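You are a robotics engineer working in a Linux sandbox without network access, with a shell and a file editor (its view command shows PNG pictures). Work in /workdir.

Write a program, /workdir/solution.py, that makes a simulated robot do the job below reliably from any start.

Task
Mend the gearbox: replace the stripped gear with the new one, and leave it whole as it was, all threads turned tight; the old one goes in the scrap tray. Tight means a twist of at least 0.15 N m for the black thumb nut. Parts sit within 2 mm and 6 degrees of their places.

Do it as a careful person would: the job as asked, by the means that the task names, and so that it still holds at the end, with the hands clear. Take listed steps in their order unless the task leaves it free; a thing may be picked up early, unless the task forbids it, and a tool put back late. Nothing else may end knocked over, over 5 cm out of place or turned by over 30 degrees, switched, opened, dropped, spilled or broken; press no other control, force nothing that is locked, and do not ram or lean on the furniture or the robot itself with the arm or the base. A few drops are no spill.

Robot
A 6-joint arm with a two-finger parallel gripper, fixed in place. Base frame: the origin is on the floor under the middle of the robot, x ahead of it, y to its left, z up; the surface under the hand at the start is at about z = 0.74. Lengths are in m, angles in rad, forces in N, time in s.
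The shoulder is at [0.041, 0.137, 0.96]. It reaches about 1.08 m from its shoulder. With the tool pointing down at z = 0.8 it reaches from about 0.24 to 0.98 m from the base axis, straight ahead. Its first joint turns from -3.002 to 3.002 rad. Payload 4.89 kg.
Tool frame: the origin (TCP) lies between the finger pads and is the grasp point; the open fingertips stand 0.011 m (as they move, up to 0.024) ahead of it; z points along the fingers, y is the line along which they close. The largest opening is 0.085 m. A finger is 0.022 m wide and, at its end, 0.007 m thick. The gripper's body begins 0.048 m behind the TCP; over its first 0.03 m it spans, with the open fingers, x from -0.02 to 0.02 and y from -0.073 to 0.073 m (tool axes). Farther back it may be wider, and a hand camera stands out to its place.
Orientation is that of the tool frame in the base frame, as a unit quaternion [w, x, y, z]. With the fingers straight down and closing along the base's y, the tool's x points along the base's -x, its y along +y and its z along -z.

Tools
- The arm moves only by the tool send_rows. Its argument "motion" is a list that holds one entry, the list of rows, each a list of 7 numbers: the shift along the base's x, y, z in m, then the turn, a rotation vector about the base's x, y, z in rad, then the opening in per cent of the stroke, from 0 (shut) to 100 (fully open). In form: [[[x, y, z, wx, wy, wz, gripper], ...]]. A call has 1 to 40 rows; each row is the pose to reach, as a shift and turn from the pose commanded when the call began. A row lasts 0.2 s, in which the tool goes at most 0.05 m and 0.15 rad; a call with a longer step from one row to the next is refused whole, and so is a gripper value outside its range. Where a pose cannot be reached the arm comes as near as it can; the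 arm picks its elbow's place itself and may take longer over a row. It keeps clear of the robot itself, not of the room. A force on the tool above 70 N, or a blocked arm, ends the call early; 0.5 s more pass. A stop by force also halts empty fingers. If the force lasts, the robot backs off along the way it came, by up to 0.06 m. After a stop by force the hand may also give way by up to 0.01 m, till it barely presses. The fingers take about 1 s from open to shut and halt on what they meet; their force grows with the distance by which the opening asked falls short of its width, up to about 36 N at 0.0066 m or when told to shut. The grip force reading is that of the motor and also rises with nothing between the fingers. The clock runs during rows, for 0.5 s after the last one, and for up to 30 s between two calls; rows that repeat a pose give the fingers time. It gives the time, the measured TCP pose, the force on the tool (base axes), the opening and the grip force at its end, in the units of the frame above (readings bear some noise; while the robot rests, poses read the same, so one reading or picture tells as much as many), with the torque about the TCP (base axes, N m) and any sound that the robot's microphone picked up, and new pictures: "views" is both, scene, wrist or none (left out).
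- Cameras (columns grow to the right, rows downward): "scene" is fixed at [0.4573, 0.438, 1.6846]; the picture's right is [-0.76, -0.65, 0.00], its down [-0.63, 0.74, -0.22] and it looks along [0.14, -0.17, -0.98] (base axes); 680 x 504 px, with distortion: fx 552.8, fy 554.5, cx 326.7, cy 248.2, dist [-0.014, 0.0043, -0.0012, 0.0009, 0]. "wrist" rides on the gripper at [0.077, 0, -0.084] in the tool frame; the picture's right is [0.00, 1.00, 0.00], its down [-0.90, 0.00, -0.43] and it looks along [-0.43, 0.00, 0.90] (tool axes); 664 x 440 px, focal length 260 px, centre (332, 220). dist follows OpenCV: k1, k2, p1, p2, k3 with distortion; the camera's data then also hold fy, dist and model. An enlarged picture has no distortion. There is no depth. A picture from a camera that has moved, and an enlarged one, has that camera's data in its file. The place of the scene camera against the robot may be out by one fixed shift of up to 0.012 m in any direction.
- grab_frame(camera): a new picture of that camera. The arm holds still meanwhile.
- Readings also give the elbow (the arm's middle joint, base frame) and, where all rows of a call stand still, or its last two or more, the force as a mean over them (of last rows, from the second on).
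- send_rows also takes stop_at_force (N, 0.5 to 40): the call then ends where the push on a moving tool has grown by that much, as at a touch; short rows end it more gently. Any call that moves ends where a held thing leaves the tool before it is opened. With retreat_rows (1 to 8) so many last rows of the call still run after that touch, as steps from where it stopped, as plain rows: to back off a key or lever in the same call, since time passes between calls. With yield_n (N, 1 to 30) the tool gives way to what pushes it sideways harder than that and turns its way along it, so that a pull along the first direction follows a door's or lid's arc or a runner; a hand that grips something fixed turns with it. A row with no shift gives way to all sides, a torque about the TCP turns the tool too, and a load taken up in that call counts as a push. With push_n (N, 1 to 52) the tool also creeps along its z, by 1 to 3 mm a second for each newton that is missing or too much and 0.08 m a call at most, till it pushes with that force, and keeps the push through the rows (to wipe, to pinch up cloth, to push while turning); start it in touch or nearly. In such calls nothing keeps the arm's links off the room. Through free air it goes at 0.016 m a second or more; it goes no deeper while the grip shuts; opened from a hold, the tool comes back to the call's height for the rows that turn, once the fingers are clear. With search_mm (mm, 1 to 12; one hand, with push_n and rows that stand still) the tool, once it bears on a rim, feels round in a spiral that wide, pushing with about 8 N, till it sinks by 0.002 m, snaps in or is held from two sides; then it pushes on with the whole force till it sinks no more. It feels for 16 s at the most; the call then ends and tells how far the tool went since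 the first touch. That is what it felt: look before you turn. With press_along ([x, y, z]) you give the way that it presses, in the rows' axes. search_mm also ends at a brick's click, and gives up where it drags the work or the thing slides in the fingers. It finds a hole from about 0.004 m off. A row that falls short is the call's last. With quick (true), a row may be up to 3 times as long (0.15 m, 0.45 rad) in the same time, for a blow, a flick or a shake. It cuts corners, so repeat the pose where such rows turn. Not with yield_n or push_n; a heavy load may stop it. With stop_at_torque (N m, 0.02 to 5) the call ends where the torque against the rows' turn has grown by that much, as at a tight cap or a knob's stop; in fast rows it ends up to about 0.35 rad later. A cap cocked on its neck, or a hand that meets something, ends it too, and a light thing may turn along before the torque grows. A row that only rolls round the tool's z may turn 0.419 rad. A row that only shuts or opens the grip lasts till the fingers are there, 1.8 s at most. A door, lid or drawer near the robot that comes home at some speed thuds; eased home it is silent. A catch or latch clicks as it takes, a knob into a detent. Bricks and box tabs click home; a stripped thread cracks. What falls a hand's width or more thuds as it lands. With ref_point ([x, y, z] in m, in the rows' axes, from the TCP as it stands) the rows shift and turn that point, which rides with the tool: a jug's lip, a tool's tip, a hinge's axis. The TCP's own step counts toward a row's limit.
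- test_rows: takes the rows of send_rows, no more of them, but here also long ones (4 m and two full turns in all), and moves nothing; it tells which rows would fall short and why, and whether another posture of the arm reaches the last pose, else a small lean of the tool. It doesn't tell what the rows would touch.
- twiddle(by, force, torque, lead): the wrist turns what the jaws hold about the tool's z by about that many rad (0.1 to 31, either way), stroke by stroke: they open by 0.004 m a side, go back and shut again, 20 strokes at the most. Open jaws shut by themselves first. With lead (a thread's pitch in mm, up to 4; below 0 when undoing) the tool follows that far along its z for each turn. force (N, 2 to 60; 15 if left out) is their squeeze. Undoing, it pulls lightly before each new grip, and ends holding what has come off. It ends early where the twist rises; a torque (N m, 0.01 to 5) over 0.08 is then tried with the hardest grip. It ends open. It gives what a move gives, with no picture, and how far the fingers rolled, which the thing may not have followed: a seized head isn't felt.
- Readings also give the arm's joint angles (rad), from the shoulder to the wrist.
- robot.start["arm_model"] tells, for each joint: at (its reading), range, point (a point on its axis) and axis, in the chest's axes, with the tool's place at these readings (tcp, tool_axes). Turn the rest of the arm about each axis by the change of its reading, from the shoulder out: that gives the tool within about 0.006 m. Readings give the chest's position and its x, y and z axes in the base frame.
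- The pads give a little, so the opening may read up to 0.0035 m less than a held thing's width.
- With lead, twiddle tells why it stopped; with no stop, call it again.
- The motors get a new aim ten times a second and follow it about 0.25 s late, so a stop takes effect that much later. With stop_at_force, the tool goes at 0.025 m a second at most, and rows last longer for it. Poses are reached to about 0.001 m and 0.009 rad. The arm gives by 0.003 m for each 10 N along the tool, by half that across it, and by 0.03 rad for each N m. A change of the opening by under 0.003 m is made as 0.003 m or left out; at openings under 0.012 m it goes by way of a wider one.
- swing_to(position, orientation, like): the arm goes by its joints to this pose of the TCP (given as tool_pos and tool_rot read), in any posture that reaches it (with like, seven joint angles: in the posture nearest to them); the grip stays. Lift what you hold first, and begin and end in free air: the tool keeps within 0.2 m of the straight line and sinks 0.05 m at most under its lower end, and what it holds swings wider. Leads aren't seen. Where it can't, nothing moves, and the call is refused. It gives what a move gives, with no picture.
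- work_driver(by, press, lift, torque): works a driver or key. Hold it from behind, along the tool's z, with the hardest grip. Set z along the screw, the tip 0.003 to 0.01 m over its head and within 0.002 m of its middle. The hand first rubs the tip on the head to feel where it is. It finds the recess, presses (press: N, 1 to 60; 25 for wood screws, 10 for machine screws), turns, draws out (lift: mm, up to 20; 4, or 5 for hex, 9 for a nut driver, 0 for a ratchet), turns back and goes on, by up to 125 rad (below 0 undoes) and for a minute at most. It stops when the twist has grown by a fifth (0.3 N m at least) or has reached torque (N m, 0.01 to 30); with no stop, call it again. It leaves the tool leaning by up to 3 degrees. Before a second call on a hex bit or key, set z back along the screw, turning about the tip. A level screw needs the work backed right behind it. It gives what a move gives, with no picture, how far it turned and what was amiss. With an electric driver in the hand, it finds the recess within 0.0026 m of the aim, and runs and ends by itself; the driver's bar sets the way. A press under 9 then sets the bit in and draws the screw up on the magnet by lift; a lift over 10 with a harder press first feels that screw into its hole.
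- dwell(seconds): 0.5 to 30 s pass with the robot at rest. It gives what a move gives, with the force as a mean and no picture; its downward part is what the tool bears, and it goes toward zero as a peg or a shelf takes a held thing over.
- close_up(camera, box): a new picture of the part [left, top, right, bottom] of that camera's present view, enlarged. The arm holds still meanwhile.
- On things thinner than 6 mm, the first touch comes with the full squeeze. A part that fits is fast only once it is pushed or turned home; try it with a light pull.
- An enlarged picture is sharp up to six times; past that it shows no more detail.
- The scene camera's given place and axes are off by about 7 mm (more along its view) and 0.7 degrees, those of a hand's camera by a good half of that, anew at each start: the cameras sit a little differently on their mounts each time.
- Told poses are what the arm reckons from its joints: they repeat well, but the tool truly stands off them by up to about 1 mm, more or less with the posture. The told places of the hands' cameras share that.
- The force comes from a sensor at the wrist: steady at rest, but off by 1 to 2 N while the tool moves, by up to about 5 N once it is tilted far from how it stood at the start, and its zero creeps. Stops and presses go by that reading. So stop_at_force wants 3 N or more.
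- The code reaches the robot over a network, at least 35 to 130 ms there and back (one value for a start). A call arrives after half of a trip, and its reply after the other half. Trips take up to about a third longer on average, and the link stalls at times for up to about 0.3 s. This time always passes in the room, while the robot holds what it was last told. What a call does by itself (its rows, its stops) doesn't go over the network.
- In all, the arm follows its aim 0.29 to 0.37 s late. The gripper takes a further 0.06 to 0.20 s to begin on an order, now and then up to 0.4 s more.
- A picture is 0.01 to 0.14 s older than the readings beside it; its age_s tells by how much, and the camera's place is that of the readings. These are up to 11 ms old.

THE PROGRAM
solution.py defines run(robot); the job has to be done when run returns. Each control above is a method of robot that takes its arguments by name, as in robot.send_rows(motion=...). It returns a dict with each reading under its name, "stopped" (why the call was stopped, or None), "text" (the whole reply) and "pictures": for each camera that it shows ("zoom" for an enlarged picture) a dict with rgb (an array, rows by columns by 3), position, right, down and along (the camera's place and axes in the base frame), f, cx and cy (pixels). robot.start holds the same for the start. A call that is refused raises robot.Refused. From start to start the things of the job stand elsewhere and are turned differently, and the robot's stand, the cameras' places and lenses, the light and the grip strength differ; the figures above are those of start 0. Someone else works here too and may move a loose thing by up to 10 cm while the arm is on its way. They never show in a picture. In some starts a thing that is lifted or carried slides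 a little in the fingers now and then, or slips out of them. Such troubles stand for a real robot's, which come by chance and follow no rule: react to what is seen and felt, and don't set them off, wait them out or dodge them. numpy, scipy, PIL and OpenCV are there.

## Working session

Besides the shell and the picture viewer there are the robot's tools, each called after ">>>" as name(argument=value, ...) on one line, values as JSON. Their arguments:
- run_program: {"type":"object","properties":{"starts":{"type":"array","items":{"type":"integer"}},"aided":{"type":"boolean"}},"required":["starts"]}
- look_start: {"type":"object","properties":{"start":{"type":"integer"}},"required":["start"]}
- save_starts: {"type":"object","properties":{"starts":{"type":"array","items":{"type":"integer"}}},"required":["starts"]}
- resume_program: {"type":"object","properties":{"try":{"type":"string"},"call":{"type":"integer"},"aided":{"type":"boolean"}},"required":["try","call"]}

Start 0 reads:
t: 0.0
tool_pos: [0.5242, 0.199, 1.0505]
tool_rot: [0.0, -0.001, 1.0, -0.001]
contact_force: [0.0, 0.0, 0.0]
wrist_torque: [0.0, 0.0, 0.0]
grip_width: 0.0852
grip_force: 0.0
joint angles: [0.136, 0.014, 0.0, 1.794, 1.808, 1.573, 0.134]
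elbow: [0.0652, 0.0079, 1.3851]
chest position: [-0.0001, 0.0, 0.9601]
chest axes: [[1.0, 0.0, 0.0], [0.0, 1.0, 0.0], [0.0, 0.0, 1.0]]
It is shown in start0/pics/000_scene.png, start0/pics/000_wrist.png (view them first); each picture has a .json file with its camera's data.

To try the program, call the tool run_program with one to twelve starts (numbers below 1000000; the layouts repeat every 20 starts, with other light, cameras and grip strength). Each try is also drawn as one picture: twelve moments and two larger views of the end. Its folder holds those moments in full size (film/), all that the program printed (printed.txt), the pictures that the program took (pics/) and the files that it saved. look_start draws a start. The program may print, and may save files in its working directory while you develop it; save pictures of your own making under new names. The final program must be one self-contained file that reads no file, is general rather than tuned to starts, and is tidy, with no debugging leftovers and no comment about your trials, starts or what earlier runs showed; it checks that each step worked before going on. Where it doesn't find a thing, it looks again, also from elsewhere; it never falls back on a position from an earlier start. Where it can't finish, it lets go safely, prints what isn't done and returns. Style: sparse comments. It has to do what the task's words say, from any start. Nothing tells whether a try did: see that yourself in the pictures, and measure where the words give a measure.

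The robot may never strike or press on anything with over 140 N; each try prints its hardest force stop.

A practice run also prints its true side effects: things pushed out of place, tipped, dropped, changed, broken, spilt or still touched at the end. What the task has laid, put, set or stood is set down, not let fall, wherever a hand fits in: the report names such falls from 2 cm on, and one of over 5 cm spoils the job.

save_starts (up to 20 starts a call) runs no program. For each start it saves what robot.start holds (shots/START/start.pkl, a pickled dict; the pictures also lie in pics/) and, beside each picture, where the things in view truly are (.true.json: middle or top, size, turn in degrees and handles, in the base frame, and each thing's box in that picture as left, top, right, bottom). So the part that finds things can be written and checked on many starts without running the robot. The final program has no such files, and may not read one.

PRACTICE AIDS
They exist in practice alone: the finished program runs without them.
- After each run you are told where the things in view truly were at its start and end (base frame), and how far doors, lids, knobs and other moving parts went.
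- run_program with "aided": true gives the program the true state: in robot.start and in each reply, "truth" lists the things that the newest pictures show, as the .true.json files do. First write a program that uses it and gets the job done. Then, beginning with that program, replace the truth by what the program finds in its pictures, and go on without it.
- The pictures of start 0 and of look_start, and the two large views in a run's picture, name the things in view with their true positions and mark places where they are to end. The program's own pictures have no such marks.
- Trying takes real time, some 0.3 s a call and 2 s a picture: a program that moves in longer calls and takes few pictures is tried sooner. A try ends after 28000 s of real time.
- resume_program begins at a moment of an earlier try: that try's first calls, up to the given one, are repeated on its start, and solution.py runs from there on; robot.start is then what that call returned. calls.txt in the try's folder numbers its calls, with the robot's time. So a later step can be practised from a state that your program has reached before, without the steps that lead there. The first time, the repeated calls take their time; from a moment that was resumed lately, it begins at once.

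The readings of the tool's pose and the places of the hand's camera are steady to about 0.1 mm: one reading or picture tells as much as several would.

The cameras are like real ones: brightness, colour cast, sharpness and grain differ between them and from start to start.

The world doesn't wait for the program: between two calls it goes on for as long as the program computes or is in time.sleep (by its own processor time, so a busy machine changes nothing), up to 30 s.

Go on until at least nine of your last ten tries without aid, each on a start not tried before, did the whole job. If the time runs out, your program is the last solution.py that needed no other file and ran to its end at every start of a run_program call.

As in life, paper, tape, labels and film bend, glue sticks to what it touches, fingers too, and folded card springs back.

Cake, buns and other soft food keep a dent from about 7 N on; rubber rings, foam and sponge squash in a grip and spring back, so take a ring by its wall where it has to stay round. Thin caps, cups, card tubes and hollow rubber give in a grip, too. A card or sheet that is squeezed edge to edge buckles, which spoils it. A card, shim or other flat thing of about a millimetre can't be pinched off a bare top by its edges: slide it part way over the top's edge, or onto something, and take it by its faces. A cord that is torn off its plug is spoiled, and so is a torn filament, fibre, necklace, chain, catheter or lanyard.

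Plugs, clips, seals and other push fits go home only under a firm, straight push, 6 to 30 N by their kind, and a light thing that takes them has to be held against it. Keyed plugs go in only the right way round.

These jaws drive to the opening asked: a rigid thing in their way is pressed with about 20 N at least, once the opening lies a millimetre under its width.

```bash
cd /workdir; ls -laR . | head -50; cat start0/pics/*.json; nproc; free -g; python3 -V; python3 -c "import cv2, scipy, numpy; print(cv2.__version__, scipy.__version__, numpy.__version__)"
```

```text
.:
total 16
drwxr-xr-x  4 agent agent 4096 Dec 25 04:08 .
drwxr-xr-x 22 root  root  4096 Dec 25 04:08 ..
drwxr-xr-x  2 agent agent 4096 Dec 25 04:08 pics
drwxr-xr-x  3 agent agent 4096 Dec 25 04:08 start0

./pics:
total 8
drwxr-xr-x 2 agent agent 4096 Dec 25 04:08 .
drwxr-xr-x 4 agent agent 4096 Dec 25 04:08 ..

./start0:
total 12
drwxr-xr-x 3 agent agent 4096 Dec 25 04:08 .
drwxr-xr-x 4 agent agent 4096 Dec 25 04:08 ..
drwxr-xr-x 2 agent agent 4096 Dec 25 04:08 pics

./start0/pics:
total 880
drwxr-xr-x 2 agent agent   4096 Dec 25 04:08 .
drwxr-xr-x 3 agent agent   4096 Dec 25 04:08 ..
-rw-r--r-- 1 agent agent    275 Jan  1  1970 000_scene.json
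-rw-r--r-- 1 agent agent 524243 Jan  1  1970 000_scene.png
-rw-r--r-- 1 agent agent    197 Jan  1  1970 000_wrist.json
-rw-r--r-- 1 agent agent 359997 Jan  1  1970 000_wrist.png
{"position": [0.4573, 0.438, 1.6846], "right": [-0.7628, -0.6466, 0.0], "down": [-0.6307, 0.744, -0.2208], "along": [0.1428, -0.1684, -0.9753], "f": 552.8, "cx": 326.7, "cy": 248.2, "fy": 554.5, "dist": [-0.014, 0.0043, -0.0012, 0.0009, 0], "model": "radial", "age_s": 0.102}{"position": [0.4481, 0.2003, 1.1352], "right": [-0.0011, 1.0, -0.0006], "down": [0.9029, 0.0013, 0.4297], "along": [0.4297, -0.0001, -0.9029], "f": 260.4, "cx": 332.0, "cy": 220.0, "age_s": 0.107}2
               total        used        free      shared  buff/cache   available
Mem:               3           0           3           0           0           3
Swap:              0           0           0
Python 3.13.15
4.12.0 1.16.1 2.3.5
```

View /workdir/start0/pics/000_scene.png

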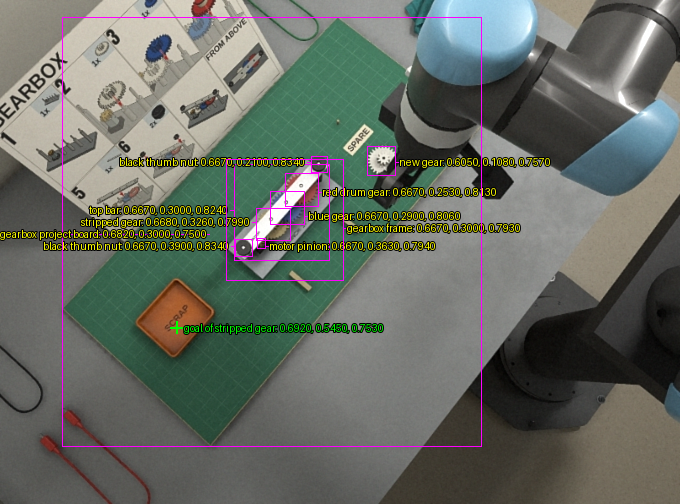

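View /workdir/start0/pics/000_wrist.png

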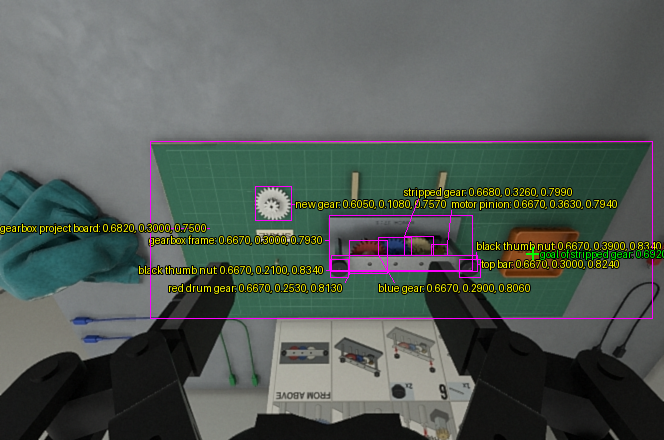

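>>> save_starts(starts=[0,1,2,3,4,5,6,7,8,9,10,11,12,13,14,15,16,17,18,19])

```text
shots/0: start.pkl, pics/000_scene.true.json, pics/000_wrist.true.json
shots/1: start.pkl, pics/000_scene.true.json, pics/000_wrist.true.json
shots/2: start.pkl, pics/000_scene.true.json, pics/000_wrist.true.json
shots/3: start.pkl, pics/000_scene.true.json, pics/000_wrist.true.json
shots/4: start.pkl, pics/000_scene.true.json, pics/000_wrist.true.json
shots/5: start.pkl, pics/000_scene.true.json, pics/000_wrist.true.json
shots/6: start.pkl, pics/000_scene.true.json, pics/000_wrist.true.json
shots/7: start.pkl, pics/000_scene.true.json, pics/000_wrist.true.json
shots/8: start.pkl, pics/000_scene.true.json, pics/000_wrist.true.json
shots/9: start.pkl, pics/000_scene.true.json, pics/000_wrist.true.json
shots/10: start.pkl, pics/000_scene.true.json, pics/000_wrist.true.json
shots/11: start.pkl, pics/000_scene.true.json, pics/000_wrist.true.json
shots/12: start.pkl, pics/000_scene.true.json, pics/000_wrist.true.json
shots/13: start.pkl, pics/000_scene.true.json, pics/000_wrist.true.json
shots/14: start.pkl, pics/000_scene.true.json, pics/000_wrist.true.json
shots/15: start.pkl, pics/000_scene.true.json, pics/000_wrist.true.json
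shots/16: start.pkl, pics/000_scene.true.json, pics/000_wrist.true.json
shots/17: start.pkl, pics/000_scene.true.json, pics/000_wrist.true.json
shots/18: start.pkl, pics/000_scene.true.json, pics/000_wrist.true.json
shots/19: start.pkl, pics/000_scene.true.json, pics/000_wrist.true.json
```

```bash
cd /workdir; ls -R shots/0; cat shots/0/pics/000_scene.true.json; echo; python3 -c "
import pickle
d=pickle.load(open('shots/0/start.pkl','rb'))
for k,v in d.items():
    if k=='pictures':
        for c,p in v.items(): print(c,{a:(b if a!='rgb' else b.shape) for a,b in p.items()})
    else: print(k,v)
"
```

```text
shots/0:
pics
start.pkl

shots/0/pics:
000_scene.json
000_scene.png
000_scene.true.json
000_wrist.json
000_wrist.png
000_wrist.true.json
{"time_s": 0.0, "things": [{"name": "new gear", "centre": [0.605, 0.108, 0.757], "size": [0.055, 0.055, 0.016], "yaw": -41.0, "tilt": 0, "foot_top_z": [0.749, 0.765], "box": [367, 146, 395, 175]}, {"name": "blue gear", "centre": [0.667, 0.29, 0.806], "size": [0.055, 0.055, 0.016], "yaw": -90.0, "tilt": 0, "foot_top_z": [0.798, 0.814], "box": [270, 191, 304, 224]}, {"name": "red drum gear", "centre": [0.667, 0.253, 0.813], "size": [0.055, 0.055, 0.016], "yaw": -90.0, "tilt": 0, "foot_top_z": [0.805, 0.821], "box": [285, 173, 318, 206]}, {"name": "top bar", "centre": [0.667, 0.3, 0.824], "size": [0.204, 0.024, 0.005], "yaw": -90.0, "tilt": 0, "foot_top_z": [0.822, 0.827], "box": [234, 164, 329, 260]}, {"name": "black thumb nut", "centre": [0.667, 0.39, 0.834], "size": [0.025, 0.024, 0.014], "yaw": -90.0, "tilt": 0, "foot_top_z": [0.827, 0.841], "box": [235, 239, 252, 256]}, {"name": "black thumb nut", "centre": [0.667, 0.21, 0.834], "size": [0.025, 0.024, 0.014], "yaw": -90.0, "tilt": 0, "foot_top_z": [0.827, 0.841], "box": [311, 156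, 327, 172]}, {"name": "stripped gear", "centre": [0.668, 0.326, 0.799], "size": [0.055, 0.052, 0.016], "yaw": -90.0, "tilt": 0, "foot_top_z": [0.791, 0.807], "box": [256, 208, 290, 240]}, {"name": "scrap", "top": [0.692, 0.545, 0.753], "size": [0.094, 0.084], "yaw": -90.0}, {"name": "motor pinion", "centre": [0.667, 0.363, 0.794], "moves": "turns", "axis": [0.0, 0.0, 1.0], "pivot": [0.667, 0.363, 0.791], "now": -0.0, "shut_open": [0.0, 360.0], "box": [257, 238, 265, 248]}, {"name": "gearbox frame", "centre": [0.667, 0.3, 0.793], "size": [0.21, 0.084, 0.089], "yaw": -90.0, "tilt": 0, "foot_top_z": [0.749, 0.838], "box": [226, 159, 343, 280]}, {"name": "gearbox project board", "centre": [0.682, 0.3, 0.75], "size": [0.72, 0.34, 0.021], "yaw": -90.0, "tilt": 0, "foot_top_z": [0.74, 0.761], "box": [62, 17, 481, 446]}]}
stopped None
text t: 0.0
tool_pos: [0.5242, 0.199, 1.0505]
tool_rot: [0.0, -0.001, 1.0, -0.001]
contact_force: [0.0, 0.0, 0.0]
wrist_torque: [0.0, 0.0, 0.0]
grip_width: 0.0852
grip_force: 0.0
joint angles: [0.136, 0.014, 0.0, 1.794, 1.808, 1.573, 0.134]
elbow: [0.0652, 0.0079, 1.3851]
chest position: [-0.0001, 0.0, 0.9601]
chest axes: [[1.0, 0.0, 0.0], [0.0, 1.0, 0.0], [0.0, 0.0, 1.0]]
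t 0.0
tool_pos [0.5242, 0.199, 1.0505]
tool_rot [0.0, -0.001, 1.0, -0.001]
contact_force [0.0, 0.0, 0.0]
wrist_torque [0.0, 0.0, 0.0]
grip_width 0.0852
grip_force 0.0
joint angles [0.136, 0.014, 0.0, 1.794, 1.808, 1.573, 0.134]
elbow [0.0652, 0.0079, 1.3851]
chest position [-0.0001, 0.0, 0.9601]
chest axes [[1.0, 0.0, 0.0], [0.0, 1.0, 0.0], [0.0, 0.0, 1.0]]
scene {'position': array([0.4573, 0.438 , 1.6846]), 'right': array([-0.7628, -0.6466,  0.    ]), 'down': array([-0.6307,  0.744 , -0.2208]), 'along': array([ 0.1428, -0.1684, -0.9753]), 'f': 552.8, 'cx': 326.7, 'cy': 248.2, 'fy': 554.5, 'dist': array([-0.014 ,  0.0043, -0.0012,  0.0009,  0.    ]), 'model': 'radial', 'age_s': 0.102, 'rgb': (504, 680, 3)}
wrist {'position': array([0.4481, 0.2003, 1.1352]), 'right': array([-1.1e-03,  1.0e+00, -6.0e-04]), 'down': array([0.9029, 0.0013, 0.4297]), 'along': array([ 4.297e-01, -1.000e-04, -9.029e-01]), 'f': 260.4, 'cx': 332.0, 'cy': 220.0, 'age_s': 0.107, 'rgb': (440, 664, 3)}
arm_model {'at': [0.13701, 0.01361, 0.0, 1.7949, 1.80886, 1.57184, 0.13491], 'range': [[-2.96706, 2.96706], [-1.65806, 1.95477], [0.0, 0.0], [0.03491, 2.86234], [-1.15192, 4.76475], [-2.96706, 2.96706], [-3.05433, 3.05433]], 'point': [[0.06, 0.0, 0.0], [0.0412, 0.1367, 0.0], [0.0412, 0.1367, 0.0], [0.0648, 0.0077, 0.425], [0.4422, 0.0598, 0.3327], [0.4248, 0.1856, 0.3327], [0.5239, 0.1991, 0.2327]], 'axis': [[0.0, 0.0, 1.0], [-0.1366, 0.9906, 0.0], [0.0, 0.0, 0.0], [-0.1366, 0.9906, 0.0], [0.1366, -0.9906, 0.0], [-0.9906, -0.1366, -0.0004], [0.0006, -0.001, -1.0]], 'slides': [False, False, False, False, False, False, False], 'tcp': [0.524, 0.199, 0.0907], 'tool_axes': [[-1.0, -0.0021, -0.0006], [-0.0021, 1.0, -0.001], [0.0006, -0.001, -1.0]]}
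```

```bash
cd /workdir; python3 -c "
import pickle, json
for s in range(20):
    d=pickle.load(open(f'shots/{s}/start.pkl','rb'))
    t=json.load(open(f'shots/{s}/pics/000_scene.true.json'))
    print('==',s,d['tool_pos'],d['tool_rot'],d['chest position'],d['joint angles'], d['pictures']['scene']['position'], d['pictures']['scene']['f'], d['pictures']['wrist']['f'], d['pictures']['scene']['rgb'].shape)
    for th in t['things']:
        print('   ',th['name'],th.get('centre',th.get('top')),th.get('size'),th.get('yaw'))
"
python3 -c "
import cv2,numpy as np
for k in range(0,20,6):
    ims=[cv2.imread(f'/workdir/shots/{s}/pics/000_scene.png') for s in range(k,min(20,k+6))]
    while len(ims)<6: ims.append(np.zeros_like(ims[0]))
    cv2.imwrite(f'/tmp/sc{k}.png',np.vstack([np.hstack(ims[:3]),np.hstack(ims[3:])]))
    ims=[cv2.imread(f'/workdir/shots/{s}/pics/000_wrist.png') for s in range(k,min(20,k+6))]
    while len(ims)<6: ims.append(np.zeros_like(ims[0]))
    cv2.imwrite(f'/tmp/wr{k}.png',np.vstack([np.hstack(ims[:3]),np.hstack(ims[3:])]))
"
```

```text
== 0 [0.5242, 0.199, 1.0505] [0.0, -0.001, 1.0, -0.001] [-0.0001, 0.0, 0.9601] [0.136, 0.014, 0.0, 1.794, 1.808, 1.573, 0.134] [0.4573 0.438  1.6846] 552.8 260.4 (504, 680, 3)
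    new gear [0.605, 0.108, 0.757] [0.055, 0.055, 0.016] -41.0
    blue gear [0.667, 0.29, 0.806] [0.055, 0.055, 0.016] -90.0
    red drum gear [0.667, 0.253, 0.813] [0.055, 0.055, 0.016] -90.0
    top bar [0.667, 0.3, 0.824] [0.204, 0.024, 0.005] -90.0
    black thumb nut [0.667, 0.39, 0.834] [0.025, 0.024, 0.014] -90.0
    black thumb nut [0.667, 0.21, 0.834] [0.025, 0.024, 0.014] -90.0
    stripped gear [0.668, 0.326, 0.799] [0.055, 0.052, 0.016] -90.0
    scrap [0.692, 0.545, 0.753] [0.094, 0.084] -90.0
    motor pinion [0.667, 0.363, 0.794] None None
    gearbox frame [0.667, 0.3, 0.793] [0.21, 0.084, 0.089] -90.0
    gearbox project board [0.682, 0.3, 0.75] [0.72, 0.34, 0.021] -90.0
== 1 [0.4179, 0.3079, 1.0083] [0.0, -0.001, 1.0, 0.0] [-0.0, -0.0002, 0.96] [0.422, -0.037, 0.0, 1.958, 1.92, 1.571, 0.421] [0.369  0.2027 1.6507] 691.4 260.4 (504, 680, 3)
    new gear [0.678, 0.177, 0.757] [0.055, 0.055, 0.016] -164.0
    blue gear [0.617, 0.39, 0.806] [0.055, 0.055, 0.016] -90.0
    red drum gear [0.617, 0.354, 0.813] [0.055, 0.055, 0.016] -90.0
    top bar [0.617, 0.4, 0.824] [0.204, 0.024, 0.005] -90.0
    black thumb nut [0.617, 0.49, 0.834] [0.025, 0.024, 0.014] -90.0
    black thumb nut [0.617, 0.31, 0.834] [0.025, 0.024, 0.014] -90.0
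    stripped gear [0.618, 0.427, 0.799] [0.055, 0.052, 0.016] -90.0
    scrap [0.642, 0.645, 0.753] [0.094, 0.084] -90.0
    motor pinion [0.617, 0.463, 0.794] None None
    gearbox frame [0.617, 0.4, 0.793] [0.21, 0.084, 0.089] -90.0
    gearbox project board [0.632, 0.4, 0.75] [0.72, 0.34, 0.021] -90.0
== 2 [0.4728, -0.1282, 1.0659] [0.0, -0.001, 1.0, 0.0] [0.0001, -0.0, 0.9599] [-0.616, -0.176, 0.0, 1.927, 1.751, 1.571, -0.618] [0.4144 0.132  1.7228] 561.2 260.4 (504, 680, 3)
    new gear [0.58, 0.076, 0.757] [0.055, 0.055, 0.016] 70.0
    blue gear [0.617, 0.29, 0.806] [0.055, 0.055, 0.016] -90.0
    red drum gear [0.617, 0.254, 0.813] [0.055, 0.055, 0.016] -90.0
    top bar [0.617, 0.3, 0.824] [0.204, 0.024, 0.005] -90.0
    black thumb nut [0.617, 0.39, 0.834] [0.025, 0.024, 0.014] -90.0
    black thumb nut [0.617, 0.21, 0.834] [0.025, 0.024, 0.014] -90.0
    stripped gear [0.618, 0.327, 0.799] [0.055, 0.052, 0.016] -90.0
    scrap [0.588, 0.477, 0.753] [0.094, 0.084] -88.0
    teal club t-shirt [0.619, -0.231, 0.772] None None
== 3 [0.4175, 0.1917, 1.055] [0.0, 0.0, 1.0, 0.0] [0.0001, 0.0001, 0.9601] [0.155, -0.243, 0.0, 2.007, 1.765, 1.571, 0.155] [0.3811 0.5305 1.6347] 605.0 260.4 (504, 680, 3)
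    new gear [0.617, 0.191, 0.757] [0.055, 0.055, 0.016] -30.0
    blue gear [0.617, 0.34, 0.806] [0.055, 0.055, 0.016] -90.0
    red drum gear [0.617, 0.303, 0.813] [0.055, 0.055, 0.016] -90.0
    top bar [0.617, 0.35, 0.824] [0.204, 0.024, 0.005] -90.0
    black thumb nut [0.617, 0.44, 0.834] [0.025, 0.024, 0.014] -90.0
    black thumb nut [0.617, 0.26, 0.834] [0.025, 0.024, 0.014] -90.0
    stripped gear [0.618, 0.376, 0.799] [0.055, 0.052, 0.016] -90.0
    scrap [0.644, 0.536, 0.753] [0.094, 0.084] -158.0
    gearbox frame [0.617, 0.35, 0.793] [0.21, 0.084, 0.089] -90.0
    motor pinion [0.617, 0.413, 0.794] None None
    gearbox project board [0.632, 0.35, 0.75] [0.72, 0.34, 0.021] -90.0
== 4 [0.1403, 0.4356, 1.0905] [0.0, 0.0, 1.0, 0.0] [0.0, -0.0001, 0.9599] [1.08, -0.159, 0.0, 1.85, 1.693, 1.571, 1.08] [0.3461 0.121  1.6959] 561.8 260.4 (504, 680, 3)
    new gear [0.596, 0.175, 0.757] [0.055, 0.055, 0.016] 103.0
    blue gear [0.617, 0.39, 0.806] [0.055, 0.055, 0.016] -90.0
    red drum gear [0.617, 0.353, 0.813] [0.055, 0.055, 0.016] -90.0
    top bar [0.617, 0.4, 0.824] [0.204, 0.024, 0.005] -90.0
    black thumb nut [0.617, 0.49, 0.834] [0.025, 0.024, 0.014] -90.0
    black thumb nut [0.617, 0.31, 0.834] [0.025, 0.024, 0.014] -90.0
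    stripped gear [0.618, 0.426, 0.799] [0.055, 0.052, 0.016] -90.0
    scrap [0.642, 0.645, 0.753] [0.094, 0.084] -90.0
== 5 [0.2594, 0.5116, 1.0199] [0.0, 0.0, 1.0, 0.001] [0.0, 0.0002, 0.9601] [0.953, 0.14, 0.0, 1.74, 1.88, 1.571, 0.953] [0.2355 0.4445 1.6572] 644.3 260.4 (504, 680, 3)
    new gear [0.657, 0.083, 0.757] [0.055, 0.055, 0.016] -90.0
    blue gear [0.617, 0.34, 0.806] [0.055, 0.055, 0.016] -90.0
    red drum gear [0.617, 0.303, 0.813] [0.055, 0.055, 0.016] -90.0
    top bar [0.617, 0.35, 0.824] [0.204, 0.024, 0.005] -90.0
    black thumb nut [0.617, 0.44, 0.834] [0.025, 0.024, 0.014] -90.0
    black thumb nut [0.617, 0.26, 0.834] [0.025, 0.024, 0.014] -90.0
    stripped gear [0.618, 0.376, 0.799] [0.055, 0.052, 0.016] -90.0
    scrap [0.598, 0.526, 0.753] [0.094, 0.084] -7.0
    scrap tray [0.598, 0.526, 0.759] [0.1, 0.09, 0.02] -7.0
    motor pinion [0.617, 0.413, 0.794] None None
== 6 [0.408, 0.2792, 1.0931] [0.0, 0.0, 1.0, 0.0] [0.0002, 0.0002, 0.96] [0.372, -0.15, 0.0, 1.836, 1.686, 1.571, 0.37] [0.3093 0.8763 1.5454] 586.7 260.4 (504, 680, 3)
    new gear [0.667, 0.165, 0.757] [0.055, 0.055, 0.016] -139.0
    blue gear [0.617, 0.44, 0.806] [0.055, 0.055, 0.016] -90.0
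    red drum gear [0.617, 0.403, 0.813] [0.055, 0.055, 0.016] -90.0
    top bar [0.617, 0.45, 0.824] [0.204, 0.024, 0.005] -90.0
    black thumb nut [0.617, 0.54, 0.834] [0.025, 0.024, 0.014] -90.0
    black thumb nut [0.617, 0.36, 0.834] [0.025, 0.024, 0.014] -90.0
    stripped gear [0.618, 0.476, 0.799] [0.055, 0.052, 0.016] -90.0
    scrap [0.642, 0.695, 0.753] [0.094, 0.084] -90.0
    gearbox frame [0.617, 0.45, 0.793] [0.21, 0.084, 0.089] -90.0
    motor pinion [0.617, 0.513, 0.794] None None
    gearbox project board [0.632, 0.45, 0.75] [0.72, 0.34, 0.021] -90.0
== 7 [0.5095, 0.3717, 0.9976] [-0.001, -0.001, 1.0, 0.0] [-0.0001, 0.0003, 0.9601] [0.459, 0.236, 0.0, 1.684, 1.918, 1.571, 0.456] [ 0.1923 -0.1804  1.3116] 679.1 260.4 (504, 680, 3)
    new gear [0.569, 0.148, 0.757] [0.055, 0.055, 0.016] 31.0
    blue gear [0.617, 0.34, 0.806] [0.055, 0.055, 0.016] -90.0
    red drum gear [0.617, 0.304, 0.813] [0.055, 0.055, 0.016] -90.0
    top bar [0.617, 0.35, 0.824] [0.204, 0.024, 0.005] -90.0
    black thumb nut [0.617, 0.44, 0.834] [0.025, 0.024, 0.014] -90.0
    black thumb nut [0.617, 0.26, 0.834] [0.025, 0.024, 0.014] -90.0
    stripped gear [0.618, 0.377, 0.799] [0.055, 0.052, 0.016] -90.0
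    scrap [0.642, 0.595, 0.753] [0.094, 0.084] -90.0
    motor pinion [0.617, 0.413, 0.794] None None
    gearbox frame [0.617, 0.35, 0.793] [0.21, 0.084, 0.089] -90.0
    gearbox project board [0.632, 0.35, 0.75] [0.72, 0.34, 0.021] -90.0
    scrap tray [0.642, 0.595, 0.759] [0.1, 0.09, 0.02] -90.0
    gearbox leaflet [0.9, 0.35, 0.873] [0.42, 0.193, 0.265] -90.0
== 8 [0.5605, -0.0077, 1.0689] [0.0, 0.0, 1.0, 0.0] [0.0, 0.0, 0.9602] [-0.286, -0.007, 0.0, 1.766, 1.761, 1.571, -0.286] [0.5    0.3673 1.7621] 544.0 260.4 (504, 680, 3)
    new gear [0.713, 0.282, 0.757] [0.055, 0.055, 0.016] 95.0
    blue gear [0.717, 0.44, 0.806] [0.055, 0.055, 0.016] -90.0
    red drum gear [0.717, 0.403, 0.813] [0.055, 0.055, 0.016] -90.0
    top bar [0.717, 0.45, 0.824] [0.204, 0.024, 0.005] -90.0
    black thumb nut [0.717, 0.54, 0.834] [0.025, 0.024, 0.014] -90.0
    black thumb nut [0.717, 0.36, 0.834] [0.025, 0.024, 0.014] -90.0
    stripped gear [0.718, 0.476, 0.799] [0.055, 0.052, 0.016] -90.0
    scrap [0.742, 0.695, 0.753] [0.094, 0.084] -90.0
    teal club t-shirt [0.719, -0.081, 0.772] None None
== 9 [0.4079, 0.4821, 1.0664] [0.0, -0.001, 1.0, 0.0] [-0.0, 0.0, 0.96] [0.719, 0.22, 0.0, 1.52, 1.74, 1.571, 0.717] [1.4000e-03 6.0400e-01 1.6641e+00] 559.7 260.4 (504, 680, 3)
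    new gear [0.458, 0.466, 0.757] [0.055, 0.055, 0.016] 167.0
    blue gear [0.302, 0.641, 0.806] [0.055, 0.055, 0.016] -45.0
    red drum gear [0.328, 0.616, 0.813] [0.055, 0.055, 0.016] -45.0
    top bar [0.295, 0.648, 0.824] [0.204, 0.024, 0.005] -45.0
    black thumb nut [0.231, 0.712, 0.834] [0.025, 0.024, 0.014] -45.0
    black thumb nut [0.359, 0.585, 0.834] [0.025, 0.024, 0.014] -45.0
    stripped gear [0.277, 0.668, 0.799] [0.055, 0.052, 0.016] -45.0
    scrap [0.139, 0.839, 0.753] [0.094, 0.084] -45.0
    gearbox frame [0.295, 0.648, 0.793] [0.21, 0.084, 0.089] -45.0
    motor pinion [0.25, 0.693, 0.794] None None
    gearbox project board [0.305, 0.659, 0.75] [0.72, 0.34, 0.021] -45.0
    teal club t-shirt [0.672, 0.275, 0.772] None None
== 10 [0.4601, 0.4406, 1.0666] [0.0, 0.0, 1.0, 0.0] [0.0001, -0.0, 0.9601] [0.607, 0.222, 0.0, 1.518, 1.74, 1.571, 0.606] [0.4873 0.6077 1.6718] 623.6 260.4 (504, 680, 3)
    new gear [0.683, 0.198, 0.757] [0.055, 0.055, 0.016] 141.0
    blue gear [0.667, 0.39, 0.806] [0.055, 0.055, 0.016] -90.0
    red drum gear [0.667, 0.353, 0.813] [0.055, 0.055, 0.016] -90.0
    top bar [0.667, 0.4, 0.824] [0.204, 0.024, 0.005] -90.0
    black thumb nut [0.667, 0.49, 0.834] [0.025, 0.024, 0.014] -90.0
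    black thumb nut [0.667, 0.31, 0.834] [0.025, 0.024, 0.014] -90.0
    stripped gear [0.668, 0.426, 0.799] [0.055, 0.052, 0.016] -90.0
    scrap [0.68, 0.582, 0.753] [0.094, 0.084] 5.0
    motor pinion [0.667, 0.463, 0.794] None None
    gearbox frame [0.667, 0.4, 0.793] [0.21, 0.084, 0.089] -90.0
    gearbox project board [0.682, 0.4, 0.75] [0.72, 0.34, 0.021] -90.0
    scrap tray [0.68, 0.582, 0.759] [0.1, 0.09, 0.02] 5.0
== 11 [0.6272, 0.0576, 1.0221] [-0.001, 0.0, 1.0, 0.0] [-0.0001, 0.0001, 0.9601] [-0.136, 0.187, 0.0, 1.677, 1.862, 1.571, -0.138] [0.3953 0.4861 1.9801] 691.4 260.4 (504, 680, 3)
    new gear [0.718, 0.069, 0.757] [0.055, 0.055, 0.016] 124.0
    blue gear [0.717, 0.29, 0.806] [0.055, 0.055, 0.016] -90.0
    red drum gear [0.717, 0.254, 0.813] [0.055, 0.055, 0.016] -90.0
    top bar [0.717, 0.3, 0.824] [0.204, 0.024, 0.005] -90.0
    black thumb nut [0.717, 0.39, 0.834] [0.025, 0.024, 0.014] -90.0
    black thumb nut [0.717, 0.21, 0.834] [0.025, 0.024, 0.014] -90.0
    stripped gear [0.718, 0.327, 0.799] [0.055, 0.052, 0.016] -90.0
    scrap [0.708, 0.489, 0.753] [0.094, 0.084] -130.0
    gearbox frame [0.717, 0.3, 0.793] [0.21, 0.084, 0.089] -90.0
    gearbox project board [0.732, 0.3, 0.75] [0.72, 0.34, 0.021] -90.0
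    motor pinion [0.717, 0.363, 0.794] None None
    teal club t-shirt [0.719, -0.231, 0.772] None None
== 12 [0.5215, 0.2051, 1.0125] [0.0, 0.0, 1.0, 0.0] [0.0001, 0.0, 0.9601] [0.15, 0.04, 0.0, 1.868, 1.909, 1.571, 0.15] [0.3177 0.4875 1.64  ] 573.9 260.4 (504, 680, 3)
    new gear [0.587, 0.08, 0.757] [0.055, 0.055, 0.016] 91.0
    blue gear [0.617, 0.29, 0.806] [0.055, 0.055, 0.016] -90.0
    red drum gear [0.617, 0.253, 0.813] [0.055, 0.055, 0.016] -90.0
    top bar [0.617, 0.3, 0.824] [0.204, 0.024, 0.005] -90.0
    black thumb nut [0.617, 0.39, 0.834] [0.025, 0.024, 0.014] -90.0
    black thumb nut [0.617, 0.21, 0.834] [0.025, 0.024, 0.014] -90.0
    stripped gear [0.618, 0.326, 0.799] [0.055, 0.052, 0.016] -90.0
    scrap [0.642, 0.545, 0.753] [0.094, 0.084] -90.0
    motor pinion [0.617, 0.363, 0.794] None None
    gearbox frame [0.617, 0.3, 0.793] [0.21, 0.084, 0.089] -90.0
    gearbox project board [0.632, 0.3, 0.75] [0.72, 0.34, 0.021] -90.0
    gearbox leaflet [0.907, 0.298, 0.873] [0.42, 0.193, 0.265] -91.0
    scrap tray [0.642, 0.545, 0.759] [0.1, 0.09, 0.02] -90.0
== 13 [0.5888, 0.1645, 1.0391] [0.0, 0.0, 1.0, 0.0] [0.0001, -0.0002, 0.9601] [0.058, 0.138, 0.0, 1.691, 1.829, 1.571, 0.058] [0.3875 0.579  1.6623] 531.0 260.4 (504, 680, 3)
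    new gear [0.641, 0.148, 0.757] [0.055, 0.055, 0.016] -97.0
    blue gear [0.617, 0.39, 0.806] [0.055, 0.055, 0.016] -90.0
    red drum gear [0.617, 0.353, 0.813] [0.055, 0.055, 0.016] -90.0
    top bar [0.617, 0.4, 0.824] [0.204, 0.024, 0.005] -90.0
    black thumb nut [0.617, 0.49, 0.834] [0.025, 0.024, 0.014] -90.0
    black thumb nut [0.617, 0.31, 0.834] [0.025, 0.024, 0.014] -90.0
    stripped gear [0.618, 0.426, 0.799] [0.055, 0.052, 0.016] -90.0
    scrap [0.642, 0.645, 0.753] [0.094, 0.084] -90.0
    gearbox frame [0.617, 0.4, 0.793] [0.21, 0.084, 0.089] -90.0
    gearbox project board [0.632, 0.4, 0.75] [0.72, 0.34, 0.021] -90.0
    motor pinion [0.617, 0.463, 0.794] None None
    teal club t-shirt [0.619, -0.131, 0.772] None None
    green lead [0.889, 0.095, 0.743] None None
    gearbox leaflet [0.904, 0.4, 0.873] [0.42, 0.193, 0.265] -91.0
== 14 [0.5565, 0.1766, 1.0698] [0.0, 0.0, 1.0, 0.0] [-0.0001, 0.0001, 0.9599] [0.084, 0.058, 0.0, 1.7, 1.758, 1.571, 0.084] [0.3126 0.2961 1.6442] 564.4 260.4 (504, 680, 3)
    new gear [0.595, 0.166, 0.757] [0.055, 0.055, 0.016] 12.0
    blue gear [0.617, 0.34, 0.806] [0.055, 0.055, 0.016] -90.0
    red drum gear [0.617, 0.303, 0.813] [0.055, 0.055, 0.016] -90.0
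    top bar [0.617, 0.35, 0.824] [0.204, 0.024, 0.005] -90.0
    black thumb nut [0.617, 0.44, 0.834] [0.025, 0.024, 0.014] -90.0
    black thumb nut [0.617, 0.26, 0.834] [0.025, 0.024, 0.014] -90.0
    stripped gear [0.618, 0.376, 0.799] [0.055, 0.052, 0.016] -90.0
    scrap [0.642, 0.595, 0.753] [0.094, 0.084] -90.0
    gearbox frame [0.617, 0.35, 0.793] [0.21, 0.084, 0.089] -90.0
    motor pinion [0.617, 0.413, 0.794] None None
    gearbox project board [0.632, 0.35, 0.75] [0.72, 0.34, 0.021] -90.0
== 15 [0.2353, 0.369, 1.0379] [0.0, 0.0, 1.0, 0.001] [-0.0001, 0.0, 0.9601] [0.792, -0.225, 0.0, 2.039, 1.815, 1.569, 0.792] [0.4028 0.3731 1.7237] 577.5 260.4 (504, 680, 3)
    new gear [0.657, 0.219, 0.757] [0.055, 0.055, 0.016] -64.0
    blue gear [0.617, 0.49, 0.806] [0.055, 0.055, 0.016] -90.0
    red drum gear [0.617, 0.454, 0.813] [0.055, 0.055, 0.016] -90.0
    top bar [0.617, 0.5, 0.824] [0.204, 0.024, 0.005] -90.0
    black thumb nut [0.617, 0.59, 0.834] [0.025, 0.024, 0.014] -90.0
    black thumb nut [0.617, 0.41, 0.834] [0.025, 0.024, 0.014] -90.0
    stripped gear [0.618, 0.527, 0.799] [0.055, 0.052, 0.016] -90.0
    scrap [0.578, 0.681, 0.753] [0.094, 0.084] -11.0
== 16 [0.5981, 0.0918, 1.0145] [0.0, -0.001, 1.0, 0.0] [0.0001, -0.0002, 0.9601] [-0.08, 0.134, 0.0, 1.759, 1.894, 1.571, -0.08] [0.3954 0.5489 1.6538] 546.0 260.4 (504, 680, 3)
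    new gear [0.681, 0.073, 0.757] [0.055, 0.055, 0.016] 106.0
    blue gear [0.667, 0.34, 0.806] [0.055, 0.055, 0.016] -90.0
    red drum gear [0.667, 0.304, 0.813] [0.055, 0.055, 0.016] -90.0
    top bar [0.667, 0.35, 0.824] [0.204, 0.024, 0.005] -90.0
    black thumb nut [0.667, 0.44, 0.834] [0.025, 0.024, 0.014] -90.0
    black thumb nut [0.667, 0.26, 0.834] [0.025, 0.024, 0.014] -90.0
    stripped gear [0.668, 0.377, 0.799] [0.055, 0.052, 0.016] -90.0
    scrap [0.692, 0.595, 0.753] [0.094, 0.084] -90.0
    gearbox frame [0.667, 0.35, 0.793] [0.21, 0.084, 0.089] -90.0
    teal club t-shirt [0.669, -0.181, 0.772] None None
    gearbox project board [0.682, 0.35, 0.75] [0.72, 0.34, 0.021] -90.0
    motor pinion [0.667, 0.413, 0.794] None None
    green lead [0.939, 0.045, 0.743] None None
== 17 [0.0934, 0.4528, 1.0536] [0.0, 0.0, 1.0, 0.0] [0.0, 0.0, 0.9599] [1.197, -0.115, 0.0, 1.908, 1.792, 1.571, 1.197] [0.2312 0.698  2.0735] 691.4 260.4 (504, 680, 3)
    new gear [0.578, 0.172, 0.757] [0.055, 0.055, 0.016] 69.0
    blue gear [0.617, 0.39, 0.806] [0.055, 0.055, 0.016] -90.0
    red drum gear [0.617, 0.353, 0.813] [0.055, 0.055, 0.016] -90.0
    top bar [0.617, 0.4, 0.824] [0.204, 0.024, 0.005] -90.0
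    black thumb nut [0.617, 0.49, 0.834] [0.025, 0.024, 0.014] -90.0
    black thumb nut [0.617, 0.31, 0.834] [0.025, 0.024, 0.014] -90.0
    stripped gear [0.618, 0.426, 0.799] [0.055, 0.052, 0.016] -90.0
    scrap [0.614, 0.586, 0.753] [0.094, 0.084] -17.0
== 18 [0.2516, 0.3943, 1.0868] [0.001, -0.001, 1.0, 0.0] [-0.0001, -0.0, 0.9598] [0.808, -0.169, 0.0, 1.869, 1.7, 1.571, 0.806] [0.2129 0.3291 1.6719] 691.4 260.4 (504, 680, 3)
    new gear [0.645, 0.145, 0.757] [0.055, 0.055, 0.016] -40.0
    blue gear [0.617, 0.39, 0.806] [0.055, 0.055, 0.016] -90.0
    red drum gear [0.617, 0.353, 0.813] [0.055, 0.055, 0.016] -90.0
    top bar [0.617, 0.4, 0.824] [0.204, 0.024, 0.005] -90.0
    black thumb nut [0.617, 0.49, 0.834] [0.025, 0.024, 0.014] -90.0
    black thumb nut [0.617, 0.31, 0.834] [0.025, 0.024, 0.014] -90.0
    stripped gear [0.618, 0.426, 0.799] [0.055, 0.052, 0.016] -90.0
    scrap [0.642, 0.645, 0.753] [0.094, 0.084] -90.0
== 19 [0.55, -0.088, 1.0041] [0.0, 0.0, 1.0, 0.0] [-0.0001, 0.0001, 0.9599] [-0.452, 0.03, 0.0, 1.902, 1.932, 1.571, -0.452] [0.363  0.1426 1.6713] 613.6 260.4 (504, 680, 3)
    new gear [0.649, -0.032, 0.757] [0.055, 0.055, 0.016] 93.0
    blue gear [0.617, 0.19, 0.806] [0.055, 0.055, 0.016] -90.0
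    red drum gear [0.617, 0.154, 0.813] [0.055, 0.055, 0.016] -90.0
    top bar [0.617, 0.2, 0.824] [0.204, 0.024, 0.005] -90.0
    black thumb nut [0.617, 0.29, 0.834] [0.025, 0.024, 0.014] -90.0
    black thumb nut [0.617, 0.11, 0.834] [0.025, 0.024, 0.014] -90.0
    stripped gear [0.618, 0.227, 0.799] [0.055, 0.052, 0.016] -90.0
    scrap [0.642, 0.445, 0.753] [0.094, 0.084] -90.0
    teal club t-shirt [0.619, -0.331, 0.772] None None
    gearbox frame [0.617, 0.2, 0.793] [0.21, 0.084, 0.089] -90.0
    gearbox project board [0.632, 0.2, 0.75] [0.72, 0.34, 0.021] -90.0
    motor pinion [0.617, 0.263, 0.794] None None
    green lead [0.889, -0.105, 0.743] None None
    blue lead [0.835, -0.293, 0.743] None None
```

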